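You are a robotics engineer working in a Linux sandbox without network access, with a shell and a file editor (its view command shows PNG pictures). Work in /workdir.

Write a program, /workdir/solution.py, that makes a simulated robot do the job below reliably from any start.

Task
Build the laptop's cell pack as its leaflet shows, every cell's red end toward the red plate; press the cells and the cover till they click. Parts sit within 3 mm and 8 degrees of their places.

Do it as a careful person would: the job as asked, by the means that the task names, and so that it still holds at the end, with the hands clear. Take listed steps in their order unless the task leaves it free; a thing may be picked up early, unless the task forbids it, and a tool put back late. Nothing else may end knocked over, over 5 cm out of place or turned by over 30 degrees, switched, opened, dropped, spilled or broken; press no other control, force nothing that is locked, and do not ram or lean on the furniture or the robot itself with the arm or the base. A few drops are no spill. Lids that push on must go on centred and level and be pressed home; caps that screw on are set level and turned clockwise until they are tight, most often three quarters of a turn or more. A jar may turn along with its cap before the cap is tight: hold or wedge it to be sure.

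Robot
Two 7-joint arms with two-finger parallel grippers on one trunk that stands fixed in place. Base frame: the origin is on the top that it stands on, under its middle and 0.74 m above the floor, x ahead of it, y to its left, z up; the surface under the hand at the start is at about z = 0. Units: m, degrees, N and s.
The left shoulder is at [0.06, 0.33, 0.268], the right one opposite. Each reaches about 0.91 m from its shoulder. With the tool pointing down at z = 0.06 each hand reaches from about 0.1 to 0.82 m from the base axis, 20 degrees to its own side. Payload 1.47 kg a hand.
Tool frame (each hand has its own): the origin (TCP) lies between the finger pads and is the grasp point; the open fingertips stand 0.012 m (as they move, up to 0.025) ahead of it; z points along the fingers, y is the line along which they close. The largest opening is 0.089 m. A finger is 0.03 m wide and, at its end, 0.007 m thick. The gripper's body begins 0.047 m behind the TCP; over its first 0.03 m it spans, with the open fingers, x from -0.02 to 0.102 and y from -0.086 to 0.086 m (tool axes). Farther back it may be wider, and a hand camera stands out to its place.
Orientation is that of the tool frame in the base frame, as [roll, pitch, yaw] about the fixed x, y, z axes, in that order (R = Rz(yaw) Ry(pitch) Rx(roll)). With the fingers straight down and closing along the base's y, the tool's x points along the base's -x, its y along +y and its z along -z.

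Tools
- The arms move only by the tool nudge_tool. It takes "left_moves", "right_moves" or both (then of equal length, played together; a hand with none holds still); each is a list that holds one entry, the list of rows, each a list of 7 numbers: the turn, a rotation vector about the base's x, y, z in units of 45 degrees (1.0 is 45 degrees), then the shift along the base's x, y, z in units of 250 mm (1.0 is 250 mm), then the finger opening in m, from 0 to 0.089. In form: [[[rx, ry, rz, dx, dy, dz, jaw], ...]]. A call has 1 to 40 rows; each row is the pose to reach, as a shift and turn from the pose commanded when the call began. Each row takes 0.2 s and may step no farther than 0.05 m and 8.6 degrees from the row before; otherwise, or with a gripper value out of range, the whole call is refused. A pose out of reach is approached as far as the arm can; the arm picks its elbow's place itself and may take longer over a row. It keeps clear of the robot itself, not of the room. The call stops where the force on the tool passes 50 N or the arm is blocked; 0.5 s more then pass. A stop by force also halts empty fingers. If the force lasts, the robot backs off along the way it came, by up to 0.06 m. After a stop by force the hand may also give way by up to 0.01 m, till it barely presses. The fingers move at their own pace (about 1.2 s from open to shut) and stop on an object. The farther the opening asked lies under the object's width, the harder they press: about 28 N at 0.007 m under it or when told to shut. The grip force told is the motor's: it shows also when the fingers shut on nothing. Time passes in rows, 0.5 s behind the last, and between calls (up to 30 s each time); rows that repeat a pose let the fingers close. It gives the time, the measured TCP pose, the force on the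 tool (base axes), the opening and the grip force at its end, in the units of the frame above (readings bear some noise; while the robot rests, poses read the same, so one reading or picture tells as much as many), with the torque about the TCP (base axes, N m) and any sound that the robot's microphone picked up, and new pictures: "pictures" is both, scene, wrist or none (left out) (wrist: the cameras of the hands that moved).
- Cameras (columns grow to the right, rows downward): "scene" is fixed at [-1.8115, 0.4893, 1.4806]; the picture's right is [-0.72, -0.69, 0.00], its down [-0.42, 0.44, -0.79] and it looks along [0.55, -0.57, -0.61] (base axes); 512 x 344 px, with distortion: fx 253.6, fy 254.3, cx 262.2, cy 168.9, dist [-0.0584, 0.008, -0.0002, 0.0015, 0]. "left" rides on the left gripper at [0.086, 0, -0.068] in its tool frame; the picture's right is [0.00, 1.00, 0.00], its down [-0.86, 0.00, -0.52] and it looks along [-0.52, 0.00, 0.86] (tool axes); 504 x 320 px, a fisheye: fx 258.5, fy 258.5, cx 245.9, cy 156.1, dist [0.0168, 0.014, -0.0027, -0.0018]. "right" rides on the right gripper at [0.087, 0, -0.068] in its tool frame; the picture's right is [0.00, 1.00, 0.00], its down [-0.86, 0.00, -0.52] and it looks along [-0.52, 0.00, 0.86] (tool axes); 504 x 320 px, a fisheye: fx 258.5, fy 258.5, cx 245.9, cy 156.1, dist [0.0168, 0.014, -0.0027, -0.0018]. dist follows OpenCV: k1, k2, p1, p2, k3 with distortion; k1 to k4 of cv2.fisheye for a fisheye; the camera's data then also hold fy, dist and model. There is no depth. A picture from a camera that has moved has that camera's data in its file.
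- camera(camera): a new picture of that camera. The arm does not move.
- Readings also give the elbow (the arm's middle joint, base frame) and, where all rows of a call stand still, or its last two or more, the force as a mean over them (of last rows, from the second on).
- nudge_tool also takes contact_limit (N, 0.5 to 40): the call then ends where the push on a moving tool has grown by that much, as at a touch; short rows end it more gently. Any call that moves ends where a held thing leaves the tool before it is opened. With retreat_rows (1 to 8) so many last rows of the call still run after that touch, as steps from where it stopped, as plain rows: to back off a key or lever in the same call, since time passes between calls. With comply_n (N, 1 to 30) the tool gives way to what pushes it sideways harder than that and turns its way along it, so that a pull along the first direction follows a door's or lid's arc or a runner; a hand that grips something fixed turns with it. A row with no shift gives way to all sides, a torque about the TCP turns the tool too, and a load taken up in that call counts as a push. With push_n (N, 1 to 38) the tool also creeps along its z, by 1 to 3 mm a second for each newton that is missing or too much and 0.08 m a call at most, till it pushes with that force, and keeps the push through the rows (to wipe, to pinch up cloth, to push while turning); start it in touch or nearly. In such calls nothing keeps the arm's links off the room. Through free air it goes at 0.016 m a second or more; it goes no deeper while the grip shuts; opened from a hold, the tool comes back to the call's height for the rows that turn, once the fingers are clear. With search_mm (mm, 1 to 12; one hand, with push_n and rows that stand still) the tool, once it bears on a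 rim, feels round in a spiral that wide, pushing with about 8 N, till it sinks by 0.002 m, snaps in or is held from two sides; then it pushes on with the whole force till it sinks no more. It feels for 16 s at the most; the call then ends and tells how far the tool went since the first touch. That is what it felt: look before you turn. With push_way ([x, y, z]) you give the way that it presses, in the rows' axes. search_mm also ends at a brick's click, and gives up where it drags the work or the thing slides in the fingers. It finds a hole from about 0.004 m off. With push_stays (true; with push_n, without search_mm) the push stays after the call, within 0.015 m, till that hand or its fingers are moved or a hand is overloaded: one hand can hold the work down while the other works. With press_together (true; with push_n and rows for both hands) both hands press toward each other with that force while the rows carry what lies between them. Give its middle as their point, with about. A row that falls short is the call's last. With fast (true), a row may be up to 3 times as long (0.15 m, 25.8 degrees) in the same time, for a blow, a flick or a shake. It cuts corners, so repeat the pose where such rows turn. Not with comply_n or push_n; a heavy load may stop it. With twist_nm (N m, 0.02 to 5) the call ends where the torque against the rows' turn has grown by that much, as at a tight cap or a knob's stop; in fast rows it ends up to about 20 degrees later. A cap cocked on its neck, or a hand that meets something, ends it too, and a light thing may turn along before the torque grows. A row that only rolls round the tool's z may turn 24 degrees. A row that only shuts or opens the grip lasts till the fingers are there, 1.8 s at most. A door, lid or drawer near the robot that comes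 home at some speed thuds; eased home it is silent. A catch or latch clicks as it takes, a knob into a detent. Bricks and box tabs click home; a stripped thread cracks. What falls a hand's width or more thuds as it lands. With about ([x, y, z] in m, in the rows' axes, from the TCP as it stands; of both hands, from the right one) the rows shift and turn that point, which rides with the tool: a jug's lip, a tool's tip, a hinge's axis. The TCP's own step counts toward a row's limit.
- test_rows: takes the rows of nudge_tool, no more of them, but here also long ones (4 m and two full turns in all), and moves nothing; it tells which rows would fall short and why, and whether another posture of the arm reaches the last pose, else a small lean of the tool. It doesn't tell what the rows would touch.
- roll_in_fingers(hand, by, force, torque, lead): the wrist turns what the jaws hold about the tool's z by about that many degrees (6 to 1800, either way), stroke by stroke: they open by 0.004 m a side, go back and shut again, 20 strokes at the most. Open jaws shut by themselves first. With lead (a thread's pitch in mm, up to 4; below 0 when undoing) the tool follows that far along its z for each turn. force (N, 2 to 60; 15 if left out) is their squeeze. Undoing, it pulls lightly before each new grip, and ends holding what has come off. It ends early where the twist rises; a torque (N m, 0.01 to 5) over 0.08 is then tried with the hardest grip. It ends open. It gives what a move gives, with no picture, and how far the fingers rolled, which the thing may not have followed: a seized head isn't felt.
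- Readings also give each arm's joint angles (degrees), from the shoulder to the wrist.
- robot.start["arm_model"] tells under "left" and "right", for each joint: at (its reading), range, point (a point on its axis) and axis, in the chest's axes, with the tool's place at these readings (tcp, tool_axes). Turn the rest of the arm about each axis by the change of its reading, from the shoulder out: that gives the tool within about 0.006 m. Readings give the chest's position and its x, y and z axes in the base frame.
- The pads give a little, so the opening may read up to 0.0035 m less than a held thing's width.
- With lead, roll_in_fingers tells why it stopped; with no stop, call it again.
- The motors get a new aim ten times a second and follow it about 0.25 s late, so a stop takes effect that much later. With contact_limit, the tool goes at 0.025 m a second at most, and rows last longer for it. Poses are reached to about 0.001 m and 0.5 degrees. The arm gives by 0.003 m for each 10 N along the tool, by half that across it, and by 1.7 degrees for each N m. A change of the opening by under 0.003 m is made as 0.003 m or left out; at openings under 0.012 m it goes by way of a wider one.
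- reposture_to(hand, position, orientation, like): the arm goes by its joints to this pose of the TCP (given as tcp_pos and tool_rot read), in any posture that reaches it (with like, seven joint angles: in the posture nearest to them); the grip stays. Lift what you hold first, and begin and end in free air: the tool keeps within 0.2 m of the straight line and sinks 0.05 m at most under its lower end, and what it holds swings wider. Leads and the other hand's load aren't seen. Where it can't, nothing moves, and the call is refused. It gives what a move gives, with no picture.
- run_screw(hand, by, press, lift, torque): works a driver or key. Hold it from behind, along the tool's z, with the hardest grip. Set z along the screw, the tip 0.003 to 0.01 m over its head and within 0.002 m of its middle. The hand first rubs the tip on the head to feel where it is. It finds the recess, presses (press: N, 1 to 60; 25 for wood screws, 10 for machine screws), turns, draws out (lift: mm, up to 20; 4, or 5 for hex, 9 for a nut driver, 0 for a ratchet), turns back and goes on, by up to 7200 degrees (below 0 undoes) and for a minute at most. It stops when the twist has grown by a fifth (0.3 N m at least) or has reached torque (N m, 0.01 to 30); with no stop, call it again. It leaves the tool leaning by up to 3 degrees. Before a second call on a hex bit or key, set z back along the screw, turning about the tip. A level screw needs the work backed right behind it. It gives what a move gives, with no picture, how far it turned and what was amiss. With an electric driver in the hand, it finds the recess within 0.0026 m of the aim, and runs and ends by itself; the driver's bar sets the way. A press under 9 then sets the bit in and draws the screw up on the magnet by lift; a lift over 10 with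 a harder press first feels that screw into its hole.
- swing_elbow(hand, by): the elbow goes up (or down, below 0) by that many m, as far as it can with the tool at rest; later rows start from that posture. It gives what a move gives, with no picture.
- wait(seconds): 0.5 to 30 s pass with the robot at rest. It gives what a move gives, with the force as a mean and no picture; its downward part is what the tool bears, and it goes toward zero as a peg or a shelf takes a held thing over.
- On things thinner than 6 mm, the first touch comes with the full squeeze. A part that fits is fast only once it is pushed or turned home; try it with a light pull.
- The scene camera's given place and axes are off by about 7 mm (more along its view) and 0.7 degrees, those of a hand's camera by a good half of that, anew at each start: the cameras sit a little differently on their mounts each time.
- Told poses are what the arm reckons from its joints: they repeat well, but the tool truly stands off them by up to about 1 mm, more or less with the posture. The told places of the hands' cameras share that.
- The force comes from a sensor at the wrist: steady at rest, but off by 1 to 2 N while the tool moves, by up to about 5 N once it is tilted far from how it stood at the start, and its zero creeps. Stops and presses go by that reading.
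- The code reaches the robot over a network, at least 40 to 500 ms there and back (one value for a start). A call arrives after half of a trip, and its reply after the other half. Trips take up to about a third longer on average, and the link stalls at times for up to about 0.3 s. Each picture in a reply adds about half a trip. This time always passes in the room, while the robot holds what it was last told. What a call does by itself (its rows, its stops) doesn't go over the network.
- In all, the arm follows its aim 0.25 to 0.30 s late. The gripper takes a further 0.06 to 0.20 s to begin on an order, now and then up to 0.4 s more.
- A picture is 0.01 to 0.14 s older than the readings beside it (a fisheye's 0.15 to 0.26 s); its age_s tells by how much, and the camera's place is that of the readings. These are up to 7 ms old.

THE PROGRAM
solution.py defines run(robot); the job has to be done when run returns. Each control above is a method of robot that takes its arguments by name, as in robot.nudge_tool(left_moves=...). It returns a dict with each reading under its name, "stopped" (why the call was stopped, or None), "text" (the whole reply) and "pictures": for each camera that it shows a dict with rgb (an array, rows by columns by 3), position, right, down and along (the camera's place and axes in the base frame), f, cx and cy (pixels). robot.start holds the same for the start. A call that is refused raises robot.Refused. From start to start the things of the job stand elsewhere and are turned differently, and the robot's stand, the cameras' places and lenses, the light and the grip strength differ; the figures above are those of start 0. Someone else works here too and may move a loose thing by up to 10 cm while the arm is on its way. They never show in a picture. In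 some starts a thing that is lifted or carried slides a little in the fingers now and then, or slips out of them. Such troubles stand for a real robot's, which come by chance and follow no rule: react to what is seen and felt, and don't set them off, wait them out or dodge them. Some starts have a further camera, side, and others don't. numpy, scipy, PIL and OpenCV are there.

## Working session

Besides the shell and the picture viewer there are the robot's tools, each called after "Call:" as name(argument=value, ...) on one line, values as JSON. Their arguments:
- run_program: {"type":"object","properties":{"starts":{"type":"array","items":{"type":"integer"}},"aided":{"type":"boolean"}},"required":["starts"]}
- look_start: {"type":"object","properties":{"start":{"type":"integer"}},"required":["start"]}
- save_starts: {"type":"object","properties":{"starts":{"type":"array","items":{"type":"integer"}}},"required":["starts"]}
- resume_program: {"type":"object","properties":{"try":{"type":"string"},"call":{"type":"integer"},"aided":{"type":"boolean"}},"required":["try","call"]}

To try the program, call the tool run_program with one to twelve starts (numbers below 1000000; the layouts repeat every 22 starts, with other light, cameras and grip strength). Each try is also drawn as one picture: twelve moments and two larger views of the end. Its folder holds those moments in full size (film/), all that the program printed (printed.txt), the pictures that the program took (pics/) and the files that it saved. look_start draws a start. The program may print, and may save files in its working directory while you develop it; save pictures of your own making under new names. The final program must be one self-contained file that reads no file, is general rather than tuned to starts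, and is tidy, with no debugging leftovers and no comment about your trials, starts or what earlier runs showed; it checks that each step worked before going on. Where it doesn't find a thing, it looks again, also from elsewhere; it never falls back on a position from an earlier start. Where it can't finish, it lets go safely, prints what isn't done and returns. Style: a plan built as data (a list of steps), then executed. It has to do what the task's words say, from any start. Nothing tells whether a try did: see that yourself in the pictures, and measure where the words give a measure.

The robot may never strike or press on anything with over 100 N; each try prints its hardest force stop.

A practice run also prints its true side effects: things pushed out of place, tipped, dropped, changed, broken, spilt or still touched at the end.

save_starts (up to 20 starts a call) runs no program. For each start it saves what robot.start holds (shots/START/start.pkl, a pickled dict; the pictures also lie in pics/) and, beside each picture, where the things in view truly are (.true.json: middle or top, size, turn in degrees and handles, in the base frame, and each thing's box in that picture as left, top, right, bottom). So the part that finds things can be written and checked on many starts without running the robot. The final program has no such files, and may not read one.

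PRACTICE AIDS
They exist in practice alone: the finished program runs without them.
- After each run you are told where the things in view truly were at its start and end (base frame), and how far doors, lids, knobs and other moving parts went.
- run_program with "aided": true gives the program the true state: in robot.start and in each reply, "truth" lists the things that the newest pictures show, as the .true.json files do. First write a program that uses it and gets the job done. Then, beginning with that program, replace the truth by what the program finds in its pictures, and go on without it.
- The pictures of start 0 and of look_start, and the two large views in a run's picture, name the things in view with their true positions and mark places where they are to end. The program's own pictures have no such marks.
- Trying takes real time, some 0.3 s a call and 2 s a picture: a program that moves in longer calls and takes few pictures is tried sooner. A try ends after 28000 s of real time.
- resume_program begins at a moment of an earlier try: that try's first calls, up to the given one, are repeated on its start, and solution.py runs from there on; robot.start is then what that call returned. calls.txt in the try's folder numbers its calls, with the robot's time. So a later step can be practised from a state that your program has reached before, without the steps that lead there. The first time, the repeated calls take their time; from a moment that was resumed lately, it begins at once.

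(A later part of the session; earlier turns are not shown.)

View /workdir/tmp/m.png

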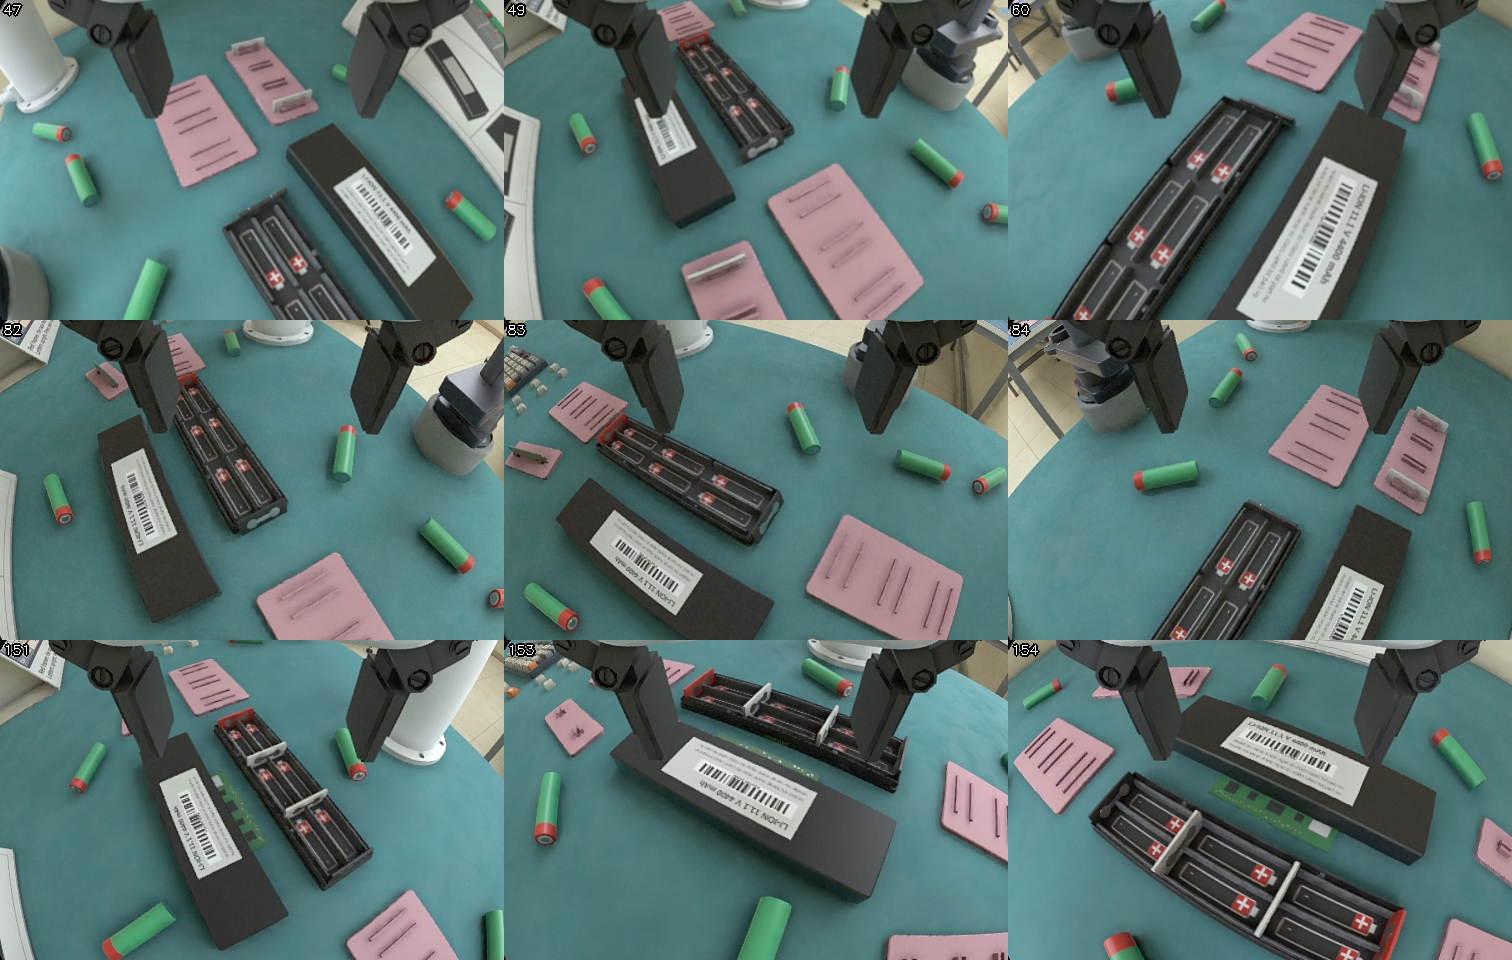

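```bash
cd /workdir && wc -l src/*.py && cat src/a_geometry.py src/b_arms.py src/g_motion.py
```

```text
   115 src/a_geometry.py
   131 src/b_arms.py
   253 src/d_vision.py
   158 src/e_shapes.py
   101 src/f_finding.py
   361 src/g_motion.py
   419 src/h_bench.py
   637 src/i_job.py
  2175 total
"""Builds the laptop's cell pack: contact plates, guard board, six cells, cover.

Poses are 4 x 4 matrices in the base frame; lengths are in m, angles in degrees, joint angles in radians.
"""
from contextlib import suppress
from copy import copy
from dataclasses import dataclass, field, replace
from functools import cached_property
from itertools import product

import cv2
import numpy as np
from scipy.sparse.csgraph import dijkstra
from scipy.spatial import ConvexHull
from scipy.spatial.transform import Rotation

MM = 1e-3


class Trouble(Exception):
    """A step did not go as it should; it may be tried again."""


# ---------------------------------------------------------------- geometry

def pose(x=0.0, y=0.0, z=0.0, yaw=0.0, pitch=0.0, roll=0.0):
    matrix = np.eye(4)
    matrix[:3, :3] = turn_z(np.radians(yaw)) @ turn_y(np.radians(pitch)) @ turn_x(np.radians(roll))
    matrix[:3, 3] = x, y, z
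    return matrix


def turn_about(axis, angle):
    """Rotation matrices about the x, y or z axis (0, 1, 2) for any array of angles in radians."""
    i, j = (axis + 1) % 3, (axis + 2) % 3
    matrix = np.zeros(np.shape(angle) + (3, 3))
    matrix[..., axis, axis] = 1.0
    matrix[..., i, i] = matrix[..., j, j] = np.cos(angle)
    matrix[..., j, i] = np.sin(angle)
    matrix[..., i, j] = -matrix[..., j, i]
    return matrix


def turn_x(angle):
    return turn_about(0, angle)


def turn_y(angle):
    return turn_about(1, angle)


def turn_z(angle):
    return turn_about(2, angle)


def small_move(step):
    """The pose for three shifts in mm and a rotation vector in degrees."""
    matrix = np.eye(4)
    matrix[:3, :3] = cv2.Rodrigues(np.radians(np.asarray(step[3:], float)))[0]
    matrix[:3, 3] = np.asarray(step[:3]) * MM
    return matrix


def inverse(matrix):
    return np.linalg.inv(matrix)


def carried(matrix, points):
    return points @ matrix[:3, :3].T + matrix[:3, 3]


def raised(matrix, height):
    return pose(z=height) @ matrix


def heading(matrix):
    return np.degrees(np.arctan2(matrix[1, 0], matrix[0, 0]))


def difference(start, end):
    """The shift and the rotation vector (radians), in base axes, that lead from one pose to another."""
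    return end[:3, 3] - start[:3, 3], Rotation.from_matrix(end[:3, :3] @ start[:3, :3].T).as_rotvec()


def tilt(matrix):
    """The angle between a pose's z and the upright."""
    return np.degrees(np.arccos(np.clip(matrix[2, 2], -1, 1)))


def distance(first, second):
    return np.linalg.norm(first[:3, 3] - second[:3, 3])


def in_line(first, second, within=0.012):
    """Whether two poses are turned alike, and one is about above the other."""
    shift, turn = difference(first, second)
    return np.linalg.norm(shift[:2]) < within and np.linalg.norm(turn) < 0.15


def unit(vectors):
    return vectors / np.maximum(np.linalg.norm(vectors, axis=-1, keepdims=True), 1e-12)


def box(xs, ys, zs):
    """The corners of a box whose bounds are given in mm."""
    return np.array(list(product(xs, ys, zs)), float) * MM


def lattice(xs, ys):
    """Points on the table's plane, in rows and columns."""
    return np.stack(np.meshgrid(xs, ys, 0.0, indexing='ij'), -1)[:, :, 0]


DOWN, HALF_TURN, ON_SIDE = pose(pitch=180), pose(yaw=180), pose(roll=90)


# ---------------------------------------------------------------- the arms' model

SIDES = {'left': 1.0, 'right': -1.0}
UPPER_ARM = np.array([0.0525, 0.0, 0.293])
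FOREARM = np.array([-0.0775, 0.0, 0.3425])
HAND = np.array([-0.076, 0.0, 0.2468])
FLANGE = np.diag([-1.0, -1.0, 1.0])
LIMITS = np.radians([[-175, 175], [-116, 118], [-175, 175], [-3, 181], [-175, 175], [-95, 178], [-175, 175]])
FULL_GAP = 0.089

# Balls that cover the right arm, mirrored for the left: link (0 to 4, 5 is the tool), middle, radius.
ARM_BALLS = np.array([
    (0, 0, 0.075, 0, 0.06), (0, 0, 0.075, 0.06, 0.055), (0, 0, 0.035, 0.12, 0.058), (0, 0, 0, 0.17, 0.05),
    (1, 0, 0, 0.22, 0.05), (1, 0.02, -0.005, 0.27, 0.055), (1, 0.0525, 0, 0.3, 0.056),
    (2, 0, -0.075, -0.005, 0.06), (2, -0.045, -0.07, 0.045, 0.058), (2, -0.07, -0.035, 0.1, 0.055),
    (2, -0.0775, 0, 0.15, 0.046), (2, -0.0775, 0, 0.2, 0.044),
    (3, 0, -0.02, -0.095, 0.048), (3, 0, -0.05, -0.05, 0.04), (3, 0, -0.055, 0, 0.044),
    (4, 0, 0, 0, 0.052), (4, -0.04, 0, 0, 0.05), (4, -0.076, 0, -0.015, 0.046), (4, -0.076, 0, 0.045, 0.044),
    (5, 0, 0, -0.145, 0.042), (5, 0, 0.015, -0.11, 0.038), (5, 0, -0.015, -0.11, 0.038),
    (5, 0, 0.018, -0.075, 0.035), (5, 0, -0.018, -0.075, 0.035),
    (5, 0.088, 0, -0.082, 0.028), (5, 0.058, 0, -0.115, 0.026), (5, -0.04, 0, -0.1, 0.024)])
SHOULDER_BALLS, FIRST_FOREARM_BALL, FIRST_WRIST_BALL = 4, 7, 12


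def shoulder(side):
    return np.array([0.06, 0.33 * SIDES[side], 0.268])


def joint_signs(side):
    return np.where(np.arange(7) % 2, 1.0, -SIDES[side])


def fingertip(gap):
    """How far the fingertips stand ahead of the TCP."""
    return np.interp(gap, [0.02, 0.04, 0.06, 0.075, FULL_GAP], [0.0245, 0.0236, 0.0205, 0.0175, 0.0135])


def links(side, joints):
    """Origins and axes of the five outer links and of the tool, for any array of postures."""
    q = np.moveaxis(joints * joint_signs(side), -1, 0)
    axes = [turn_z(q[0]) @ turn_y(q[1])]
    for k in range(2, 7):
        axes.append(axes[-1] @ (turn_y(q[k]) if k % 2 else turn_z(q[k])))
    axes[5] = axes[5] @ FLANGE
    elbow = shoulder(side) + axes[1] @ UPPER_ARM
    wrist = elbow + axes[2] @ FOREARM
    root = np.broadcast_to(shoulder(side), elbow.shape)
    return np.stack([root, root, elbow, wrist, wrist, wrist + axes[4] @ HAND], -2), np.stack(axes, -3)


def tool_pose(side, joints):
    origins, axes = links(side, joints)
    matrix = np.eye(4)
    matrix[:3, :3], matrix[:3, 3] = axes[5], origins[5]
    return matrix


def jacobian(side, joints):
    """The tool's motion for each joint's; its turns are weighted as at a lever of 0.25 m."""
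    origins, axes = links(side, joints)
    upright = np.broadcast_to([0.0, 0.0, 1.0], origins[..., 0, :].shape)
    turns = np.stack([upright] + [axes[..., k, :, 1 + k % 2] for k in range(6)], -2) * joint_signs(side)[:, None]
    levers = origins[..., 5:, :] - origins[..., [0, 0, 1, 2, 3, 4, 5], :]
    return np.swapaxes(np.concatenate([np.cross(turns, levers), 0.25 * turns], -1), -1, -2)


def postures(side, tool):
    """All postures that put the tool at this pose, in small steps of the last joint."""
    q7 = np.radians(np.arange(-174.0, 174.1, 2.0))
    wrist_axes = tool[:3, :3] @ FLANGE @ turn_z(-q7)
    reach = tool[:3, 3] - wrist_axes @ HAND - shoulder(side)
    upper, fore = np.linalg.norm(UPPER_ARM), np.linalg.norm(FOREARM)
    found = []
    with np.errstate(invalid='ignore', divide='ignore'):
        bend = np.arccos(((reach ** 2).sum(1) - upper ** 2 - fore ** 2) / (2 * upper * fore))
        q4 = np.arctan2(UPPER_ARM[0], UPPER_ARM[2]) - np.arctan2(FOREARM[0], FOREARM[2]) + bend
        in_forearm = turn_y(-q4) @ UPPER_ARM + FOREARM
        in_wrist = np.einsum('nij,ni->nj', wrist_axes, reach)
        spread = np.arccos(in_forearm[:, 2] / np.hypot(in_wrist[:, 0], in_wrist[:, 2]))
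        for wrist_way, lean in product((1, -1), (1, -1)):
            q6 = (np.arctan2(-in_wrist[:, 0], in_wrist[:, 2]) + wrist_way * spread + np.pi) % (2 * np.pi) - np.pi
            between = np.einsum('nij,nj->ni', turn_y(q6), in_wrist) / in_forearm[:, :1]
            q5 = np.arctan2(-between[:, 1], between[:, 0])
            axes = wrist_axes @ turn_y(-q6) @ turn_z(-q5) @ turn_y(-q4)
            q1 = np.arctan2(lean * axes[:, 1, 2], lean * axes[:, 0, 2])
            q3 = np.arctan2(lean * axes[:, 2, 1], -lean * axes[:, 2, 0])
            found.append(np.stack([q1, lean * np.arccos(axes[:, 2, 2]), q3, q4, q5, q6, q7], 1))
        joints = np.vstack(found) * joint_signs(side)
        return joints[limit_margin(joints) > 0]


def limit_margin(joints):
    return np.degrees(np.minimum(joints - LIMITS[:, 0], LIMITS[:, 1] - joints).min(-1))


def follow(side, joints, shift):
    """The postures that these pass through when the tool is shifted in a straight line with the least motion."""
    count = int(np.ceil(np.linalg.norm(shift) / 0.015)) or 1
    step = np.r_[shift, 0, 0, 0] / count
    way = [joints]
    for _ in range(count):
        halfway = way[-1] + 0.5 * np.linalg.pinv(jacobian(side, way[-1])) @ step
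        way.append(way[-1] + np.linalg.pinv(jacobian(side, halfway)) @ step)
    return np.stack(way, -2)


def arm_balls(side, joints, gap=FULL_GAP, load=()):
    """Middles and radii of the balls that cover an arm, its fingers and its load (balls in the tool's frame)."""
    tip, knuckle = fingertip(gap), 0.033 + 0.39 * gap
    extra = [ball for way in (1, -1) for ball in ((0, way * knuckle, tip - 0.072, 0.028),
                                                  (0, way * (gap / 2 + 0.008), tip - 0.042, 0.018),
                                                  (0, way * gap / 2, tip - 0.016, 0.016))]
    table = np.vstack([ARM_BALLS, np.insert(np.array(extra + list(load)), 0, 5, axis=1)])
    link = table[:, 0].astype(int)
    table[link < 5, 2] *= -SIDES[side]
    origins, axes = links(side, joints)
    return origins[..., link, :] + np.einsum('...bij,bj->...bi', axes[..., link, :, :], table[:, 1:4]), table[:, 4]


def ball_gaps(first, first_radii, second, second_radii):
    """For each of the first balls, the gap to the nearest of the second."""
    apart = np.linalg.norm(first[..., :, None, :] - second[..., None, :, :], axis=-1)
    return (apart - second_radii).min(-1) - first_radii


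def post_gaps(middles, radii, post):
    x, y, top, radius = post
    beside, above = np.hypot(middles[..., 0] - x, middles[..., 1] - y) - radius, middles[..., 2] - top
    return np.where(above > 0, np.hypot(np.maximum(beside, 0), above), beside) - radii

# ---------------------------------------------------------------- moving the arms

CLUTTER = 0.03
MAST = [(-0.03, 0, 0.9, 0.04), (0, 0, 0.08, 0.056)]
HEAD = (np.array([[0.0, 0.0, 0.85]]), np.array([0.1]))
GIVE = 0.3 * MM
JOINT_WEIGHTS = np.array([1.0, 1.0, 0.8, 0.8, 0.5, 0.5, 0.2])


def column(side):
    """The posts that an arm stands on: x, y, top and radius."""
    return [(*shoulder(side)[:2], 0.3, 0.068), (*shoulder(side)[:2], 0.076, 0.081)]


def awkwardness(side, joints):
    """A cost for a low elbow, a wrist that is bent backward and a wrung upper arm."""
    return (2 * ramp(links(side, joints)[0][:, 2, 2], 0.5, 0.2) + 2.5 * ramp(joints[:, 5], 0.4, 0)
            + 1.5 * ramp(abs(joints[:, 2]), 1.9, 2.7))


def span(kind, hold):
    """A held part's width between the fingers, in mm."""
    return kind.size[abs(hold[1, :3]).argmax()]


class Room:
    """The walls ahead and to the left, and the stands. Until these are seen, the far half of the table is taken."""

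    def __init__(self):
        self.walls = np.array([0.7, 0.5])
        self.stands = None

    def gaps(self, middles, radii):
        gaps = [(self.walls - middles[..., :2]).min(-1) - 0.02]
        if self.stands is None:
            gaps.append(np.maximum(0.38 - middles[..., 0], middles[..., 2] - 0.275))
        gaps += [STAND.hull.gaps(carried(inverse(place), middles)) - 0.006 for place in self.stands or ()]
        return np.min(gaps, 0) - radii

    def find_walls(self, views):
        """The table stands in a corner: the walls are where it ends."""
        points, maps, _ = overhead(views, 0.0, 2.2)
        table = cv2.morphologyEx(np.uint8(maps['table'] > 0.7), cv2.MORPH_OPEN, np.ones((11, 11), np.uint8)) > 0
        if table.any():
            self.walls = np.maximum(self.walls, np.quantile(points[table][:, :2], 0.998, axis=0) - 0.01)

    def find_stands(self, views):
        self.stands = []
        for _, place in spot(views, STAND, 0.25, 2.0):
            if all(distance(place, other) > 0.39 for other in self.stands) and place[0, 3] > 0.3:
                self.stands.append(place)


@dataclass
class Visit:
    """A pose of one arm's tool, and the postures on its way straight up from there."""
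    arm: 'Arm'
    tool: np.ndarray
    rise: float
    way: np.ndarray
    gap: float
    load: tuple
    cost: float

    @property
    def hover(self):
        return raised(self.tool, self.rise)

    def balls(self):
        middles, radii = arm_balls(self.arm.side, self.way[[0, -1]], self.gap, self.load)
        return middles.reshape(-1, 3), np.tile(radii, 2)


class Body:
    """The robot, with its latest readings."""

    def __init__(self, robot):
        self.robot, self.reply, self.room = robot, robot.start, Room()
        self.clicks = 0
        self.leeway = 0.0   # how much closer than otherwise the arms may come to things
        self.random = np.random.default_rng(0)
        self.arms = [Arm(self, side) for side in SIDES]

    def call(self, control, **arguments):
        try:
            self.reply = getattr(self.robot, control)(**arguments)
        except self.robot.Refused as refusal:
            raise Trouble(f'{control} was refused: {refusal}')
        self.clicks += any(sound in str(self.reply.get('heard')) for sound in ('snap', 'click'))
        return self.reply['stopped']


class Arm:
    def __init__(self, body, side):
        self.body, self.side = body, side
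        self.mount = CAMERA_MOUNT.copy()
        self.aim, self.jaw = self.tool, FULL_GAP
        self.held, self.hold = None, None
        self.shunned, self.barred = [], []   # postures and tool poses that have failed

    def reading(self, name):
        return np.array(self.body.reply[f'{self.side}_{name}'])

    @property
    def tool(self):
        return pose(*self.reading('tcp_pos'), *self.reading('tool_rot')[::-1])

    @property
    def joints(self):
        return np.radians(self.reading('joint angles'))

    @property
    def gap(self):
        return float(self.reading('finger_gap'))

    @property
    def other(self):
        return next(arm for arm in self.body.arms if arm is not self)

    @property
    def load(self):
        return self.held.kind.balls(self.hold) if self.held else ()

    def balls(self):
        return arm_balls(self.side, self.joints, self.gap, self.load)

    def grips(self, kind, hold):
        width = span(kind, hold) * MM
        return abs(self.gap - width) < min(3 * MM, 0.6 * width)

    @property
    def holds(self):
        return self.grips(self.held.kind, self.hold)

    def clearances(self, joints, gap, load, other=None, low=False):
        """For each posture, the gaps to the room, the table and the robot. When low, the fingers may come down."""
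        middles, radii = arm_balls(self.side, joints, gap, load)
        fore, wrist = np.s_[FIRST_FOREARM_BALL:], np.s_[FIRST_WRIST_BALL:]
        gaps = [self.body.room.gaps(middles, radii), ball_gaps(middles, radii, *HEAD),
                *(post_gaps(middles, radii, post) for post in MAST + column(self.other.side)),
                (middles[..., 2] - radii - CLUTTER)[..., :len(ARM_BALLS) if low else None],
                *(post_gaps(middles[..., fore, :], radii[fore], post) for post in column(self.side)),
                ball_gaps(middles[..., wrist, :], radii[wrist],
                          middles[..., :FIRST_FOREARM_BALL, :], radii[:FIRST_FOREARM_BALL])]
        if other:
            gaps.append(ball_gaps(middles, radii, *other) - 0.01)
        return np.stack([each.min(-1) for each in gaps], -1) + self.body.leeway

    def visit(self, tool, rise=0.0, gap=FULL_GAP, load=(), start=None):
        """The best way for this arm to come down to a pose from so far above, or None if there is none."""
        if any(in_line(tool, barred) and tool[2, 3] < barred[2, 3] + 0.01 for barred in self.barred):
            return None
        joints = postures(self.side, tool)
        joints = joints[limit_margin(joints) > 4]
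        for shunned in self.shunned:
            joints = joints[abs(joints - shunned).max(1) > 0.25]
        if not len(joints):
            return None
        start = self.joints if start is None else start

        def costs(ways):
            room = self.clearances(ways, gap, load, low=True).min((1, 2))
            margin = limit_margin(ways).min(1)
            agility = np.linalg.svd(jacobian(self.side, ways), compute_uv=False)[..., -1].min(1)
            effort = np.linalg.norm((ways[:, -1] - start) * JOINT_WEIGHTS, axis=1)
            cost = (3 * ramp(room, 0.05, 0) ** 2 + 2 * ramp(margin, 20, 4) ** 2 + 2 * ramp(agility, 0.1, 0.02) ** 2
                    + awkwardness(self.side, ways[:, 0]) + 0.4 * effort)
            return np.where((room > 0) & (margin > 4) & (agility > 0.02), cost, np.inf)

        cost = costs(joints[:, None])
        best = np.argsort(cost)[:np.isfinite(cost).sum()]
        if not len(best):
            return None
        ways = follow(self.side, joints[np.r_[best[:6], best[6::4]]], np.array([0, 0, rise]))
        cost = costs(ways)
        return Visit(self, tool, rise, ways[cost.argmin()], gap, load, cost.min()) if np.isfinite(cost.min()) else None

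    def route(self, goal, other):
        """Postures that lead to the goal on straight lines of the joints, clear of everything."""
        start, gap, load = self.joints, self.gap, self.load
        at_ends = self.clearances(np.array([start, goal]), gap, load, other)

        def free(joints):
            from_ends = np.linalg.norm((joints[:, None] - [start, goal]) * JOINT_WEIGHTS, axis=-1)
            needed = np.minimum((at_ends + 0.03 * from_ends[..., None]).min(1), 0.02) - 0.004
            return (self.clearances(joints, gap, load, other) > needed).all(1) & (limit_margin(joints) > -1)

        random, nodes, tested = self.body.random, np.array([start, goal]), {}
        for spread in (0.0, 0.25, 0.5, 0.9):
            if spread:
                extra = start + random.uniform(0, 1, (300, 1)) * (goal - start)
                extra += random.normal(0, spread, extra.shape) * random.uniform(0.3, 1, (300, 1))
                nodes = np.vstack([nodes, extra[free(extra) & (limit_margin(extra) > 8)][:60]])
            lengths = np.linalg.norm((nodes[:, None] - nodes) * JOINT_WEIGHTS, axis=-1) + 0.1
            for _ in range(500):
                for edge in (edge for edge, passable in tested.items() if not passable):
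                    lengths[edge] = lengths[edge[::-1]] = 0
                before = dijkstra(lengths, indices=0, return_predecessors=True)[1]
                if before[1] < 0:
                    break
                path = [1]
                while path[0]:
                    path.insert(0, before[path[0]])
                for edge in zip(path, path[1:]):
                    if edge not in tested:
                        ends = nodes[list(edge)]
                        tested[edge] = free(np.linspace(*ends, 3 + int(abs(ends[1] - ends[0]).max() / 0.05))).all()
                    if not tested[edge]:
                        break
                else:
                    return list(nodes[path[1:]])
        self.shunned.append(goal)
        raise Trouble(f'the {self.side} arm finds no free way')

    def reposture(self, goal, tool):
        """Tells whether the robot found a way to the posture."""
        try:
            stopped = self.body.call('reposture_to', hand=self.side, position=tool[:3, 3].tolist(),
                                     orientation=Rotation.from_matrix(tool[:3, :3]).as_euler('xyz', True).tolist(),
                                     like=np.degrees(goal).tolist())
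        except Trouble:
            return False
        self.settle(tool)
        if stopped:
            raise Trouble(f'the {self.side} arm was stopped on its way: {stopped}')
        return True

    def swing(self, goal, tool=None):
        """Goes to a posture by the joints, in parts that the robot keeps to; tells whether it did."""
        track = links(self.side, np.linspace(self.joints, goal, 13))[0][:, 5]
        astray = np.linalg.norm(track - np.linspace(track[0], track[-1], 13), axis=1).max()
        stride = np.degrees(abs(goal - self.joints)[:6].max())
        short = stride < 50 and astray < 0.12 and track[:, 2].min() > track[[0, -1], 2].min() - 0.03
        tool = tool_pose(self.side, goal) if tool is None else tool
        if short and self.reposture(goal, tool):
            return np.degrees(abs(goal - self.joints).max()) < 15
        if stride > 14 or stride > 4 and distance(self.tool, tool) > 0.05:
            return self.swing((self.joints + goal) / 2) and self.swing(goal, tool)
        try:
            self.move(tool, 0.02)
        except Trouble:
            return False
        return True

    def travel(self, goal, tool=None, tries=3):
        for _ in range(tries):
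            *stops, _ = self.route(goal, self.other.balls())
            if all(self.swing(stop) for stop in stops) and self.swing(goal, tool):
                return
        self.shunned.append(goal)
        raise Trouble(f'the {self.side} arm does not get to its posture')

    def park(self, clear_of):
        """Gets out of the way of these balls, unless it is already."""
        def parked(room):
            gaps = ball_gaps(*self.balls(), *clear_of)
            return gaps.min() > 0.005 and gaps[SHOULDER_BALLS:].min() > room and self.tool[2, 3] > 0.2

        if parked(0.06):
            return
        spots = [pose(*shoulder(self.side)[:2], height, SIDES[self.side] * angle) @ pose(reach) @ DOWN
                 for angle, reach, height in product(range(-75, 136, 30), (0.2, 0.32), (0.34, 0.5))]
        joints = np.vstack([postures(self.side, spot)[::5] for spot in spots])
        joints[:, 6] = np.clip(self.joints[6], -2.6, 2.6)
        room = self.clearances(joints, self.gap, self.load, self.other.balls()).min(1)
        gaps = ball_gaps(*arm_balls(self.side, joints, self.gap, self.load), *clear_of)
        cost = (np.linalg.norm((joints - self.joints) * JOINT_WEIGHTS, axis=1) + awkwardness(self.side, joints)
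                + 10 * ramp(gaps.min(1), 0.04, 0) + 4 * ramp(gaps[:, FIRST_FOREARM_BALL:].min(1), 0.25, 0.05))
        cost[(limit_margin(joints) < 10) | (room < 0.02) | (gaps.min(1) < 0.01)] = np.inf
        for _ in range(4 * np.isfinite(cost).any()):
            goal = joints[cost.argmin()]
            cost[abs(joints - goal).max(1) < 0.4] += 2
            with suppress(Trouble):
                self.travel(goal, tries=1)
            if parked(0.01):
                return
        raise Trouble(f'the {self.side} arm cannot make way')

    def go_above(self, visit, *later):
        """Goes to the top of a visit's way, the other arm making way for this visit and the later ones."""
        try:
            self.other.park([np.concatenate(each) for each in zip(*(each.balls() for each in (visit, *later)))])
        except Trouble:
            self.shunned.append(visit.way[0])
            raise
        self.travel(visit.way[-1], visit.hover)

    def settle(self, aim):
        """Keeps track of the pose that the arm is told to hold, which lies near the one that it reads."""
        shift, turn = difference(self.tool, aim)
        self.aim = self.tool
        self.aim[:3, 3] += np.clip(shift, -0.7 * MM, 0.7 * MM)
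        self.aim[:3, :3] = Rotation.from_rotvec(np.clip(turn, -0.005, 0.005)).as_matrix() @ self.aim[:3, :3]

    def rows(self, target, stride, rests=0):
        shift, turn = difference(self.aim, target)
        count = int(np.ceil(max(np.linalg.norm(shift) / stride, np.linalg.norm(turn) / 0.14, 0.1)))
        shares = np.r_[np.linspace(0, 1, min(count, 40 - rests) + 1)[1:], np.ones(rests)]
        rows = [[*(share * np.degrees(turn) / 45), *(share * shift / 0.25), self.jaw] for share in shares]
        return {f'{self.side}_moves': [np.array(rows).tolist()]}

    def move(self, target, stride=0.03, rests=0, **options):
        """Moves through free air on a straight line."""
        stopped = self.body.call('nudge_tool', **self.rows(target, stride, rests), **options)
        self.settle(target)
        if stopped:
            raise Trouble(f'the {self.side} hand was {stopped}')
        self.expect(target)

    def lift(self):
        if self.tool[2, 3] < 0.09:
            self.move(raised(self.aim, 0.1 - self.tool[2, 3]))

    def expect(self, target):
        if distance(self.tool, target) > 3.5 * MM:
            self.barred.append(target)
            raise Trouble(f'the {self.side} hand falls short')

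    def feel(self, target, force=3.0, stride=1.5 * MM):
        """Moves on a straight line till something is touched; tells whether that was so."""
        idle = self.reading('force')
        stopped = self.body.call('nudge_tool', **self.rows(target, stride), contact_limit=force)
        self.settle(self.tool if stopped else target)
        touched = bool(stopped) or np.linalg.norm(self.reading('force') - idle) > 0.6 * force
        if not touched:
            self.expect(target)
        return touched

    def wiggle(self):
        """Slides the held thing round in small circles under a light push, so that it drops over a rim."""
        count = np.arange(1, 25)
        size = np.minimum(0.3 + count / 20, 1) * (count < 24)
        rows = np.zeros((24, 7))
        rows[:, 2] = size * np.sin(1.25 * count) / 45
        rows[:, 3:5] = (size * [np.cos(count * np.pi / 4), np.sin(count * np.pi / 4)]).T * 2.2 * MM / 0.25
        rows[:, 6] = self.jaw
        self.body.call('nudge_tool', **{f'{self.side}_moves': [rows.tolist()]}, push_n=5)
        self.aim = raised(self.tool, -GIVE * self.reading('force')[2])

    def push(self, depth):
        """Aims that much lower, against whatever is there; gives the upward force."""
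        target = raised(self.aim, -depth)
        stopped = self.body.call('nudge_tool', **self.rows(target, 2 * MM, 2))
        self.aim = self.tool if stopped else target
        return np.inf if stopped else self.reading('force')[2]

    def grip(self, opening):
        self.jaw = float(opening)
        self.body.call('nudge_tool', **self.rows(self.aim, 1.0))

    def view(self, picture):
        covers = [(hand_shape(self.gap), self.tool)] + [(STAND.shape, place) for place in self.body.room.stands or ()]
        load = [(self.held.kind.shape, self.tool @ self.hold)] if self.held else []
        return View(picture, self.tool, self.mount, covers, load)

    def look(self, target=None):
        """A picture of the hand's camera, after a move if there is a target."""
        self.move(self.aim if target is None else target, rests=0 if target is None else 2, pictures='wrist')
        return self.view(self.body.reply['pictures'][self.side])
```

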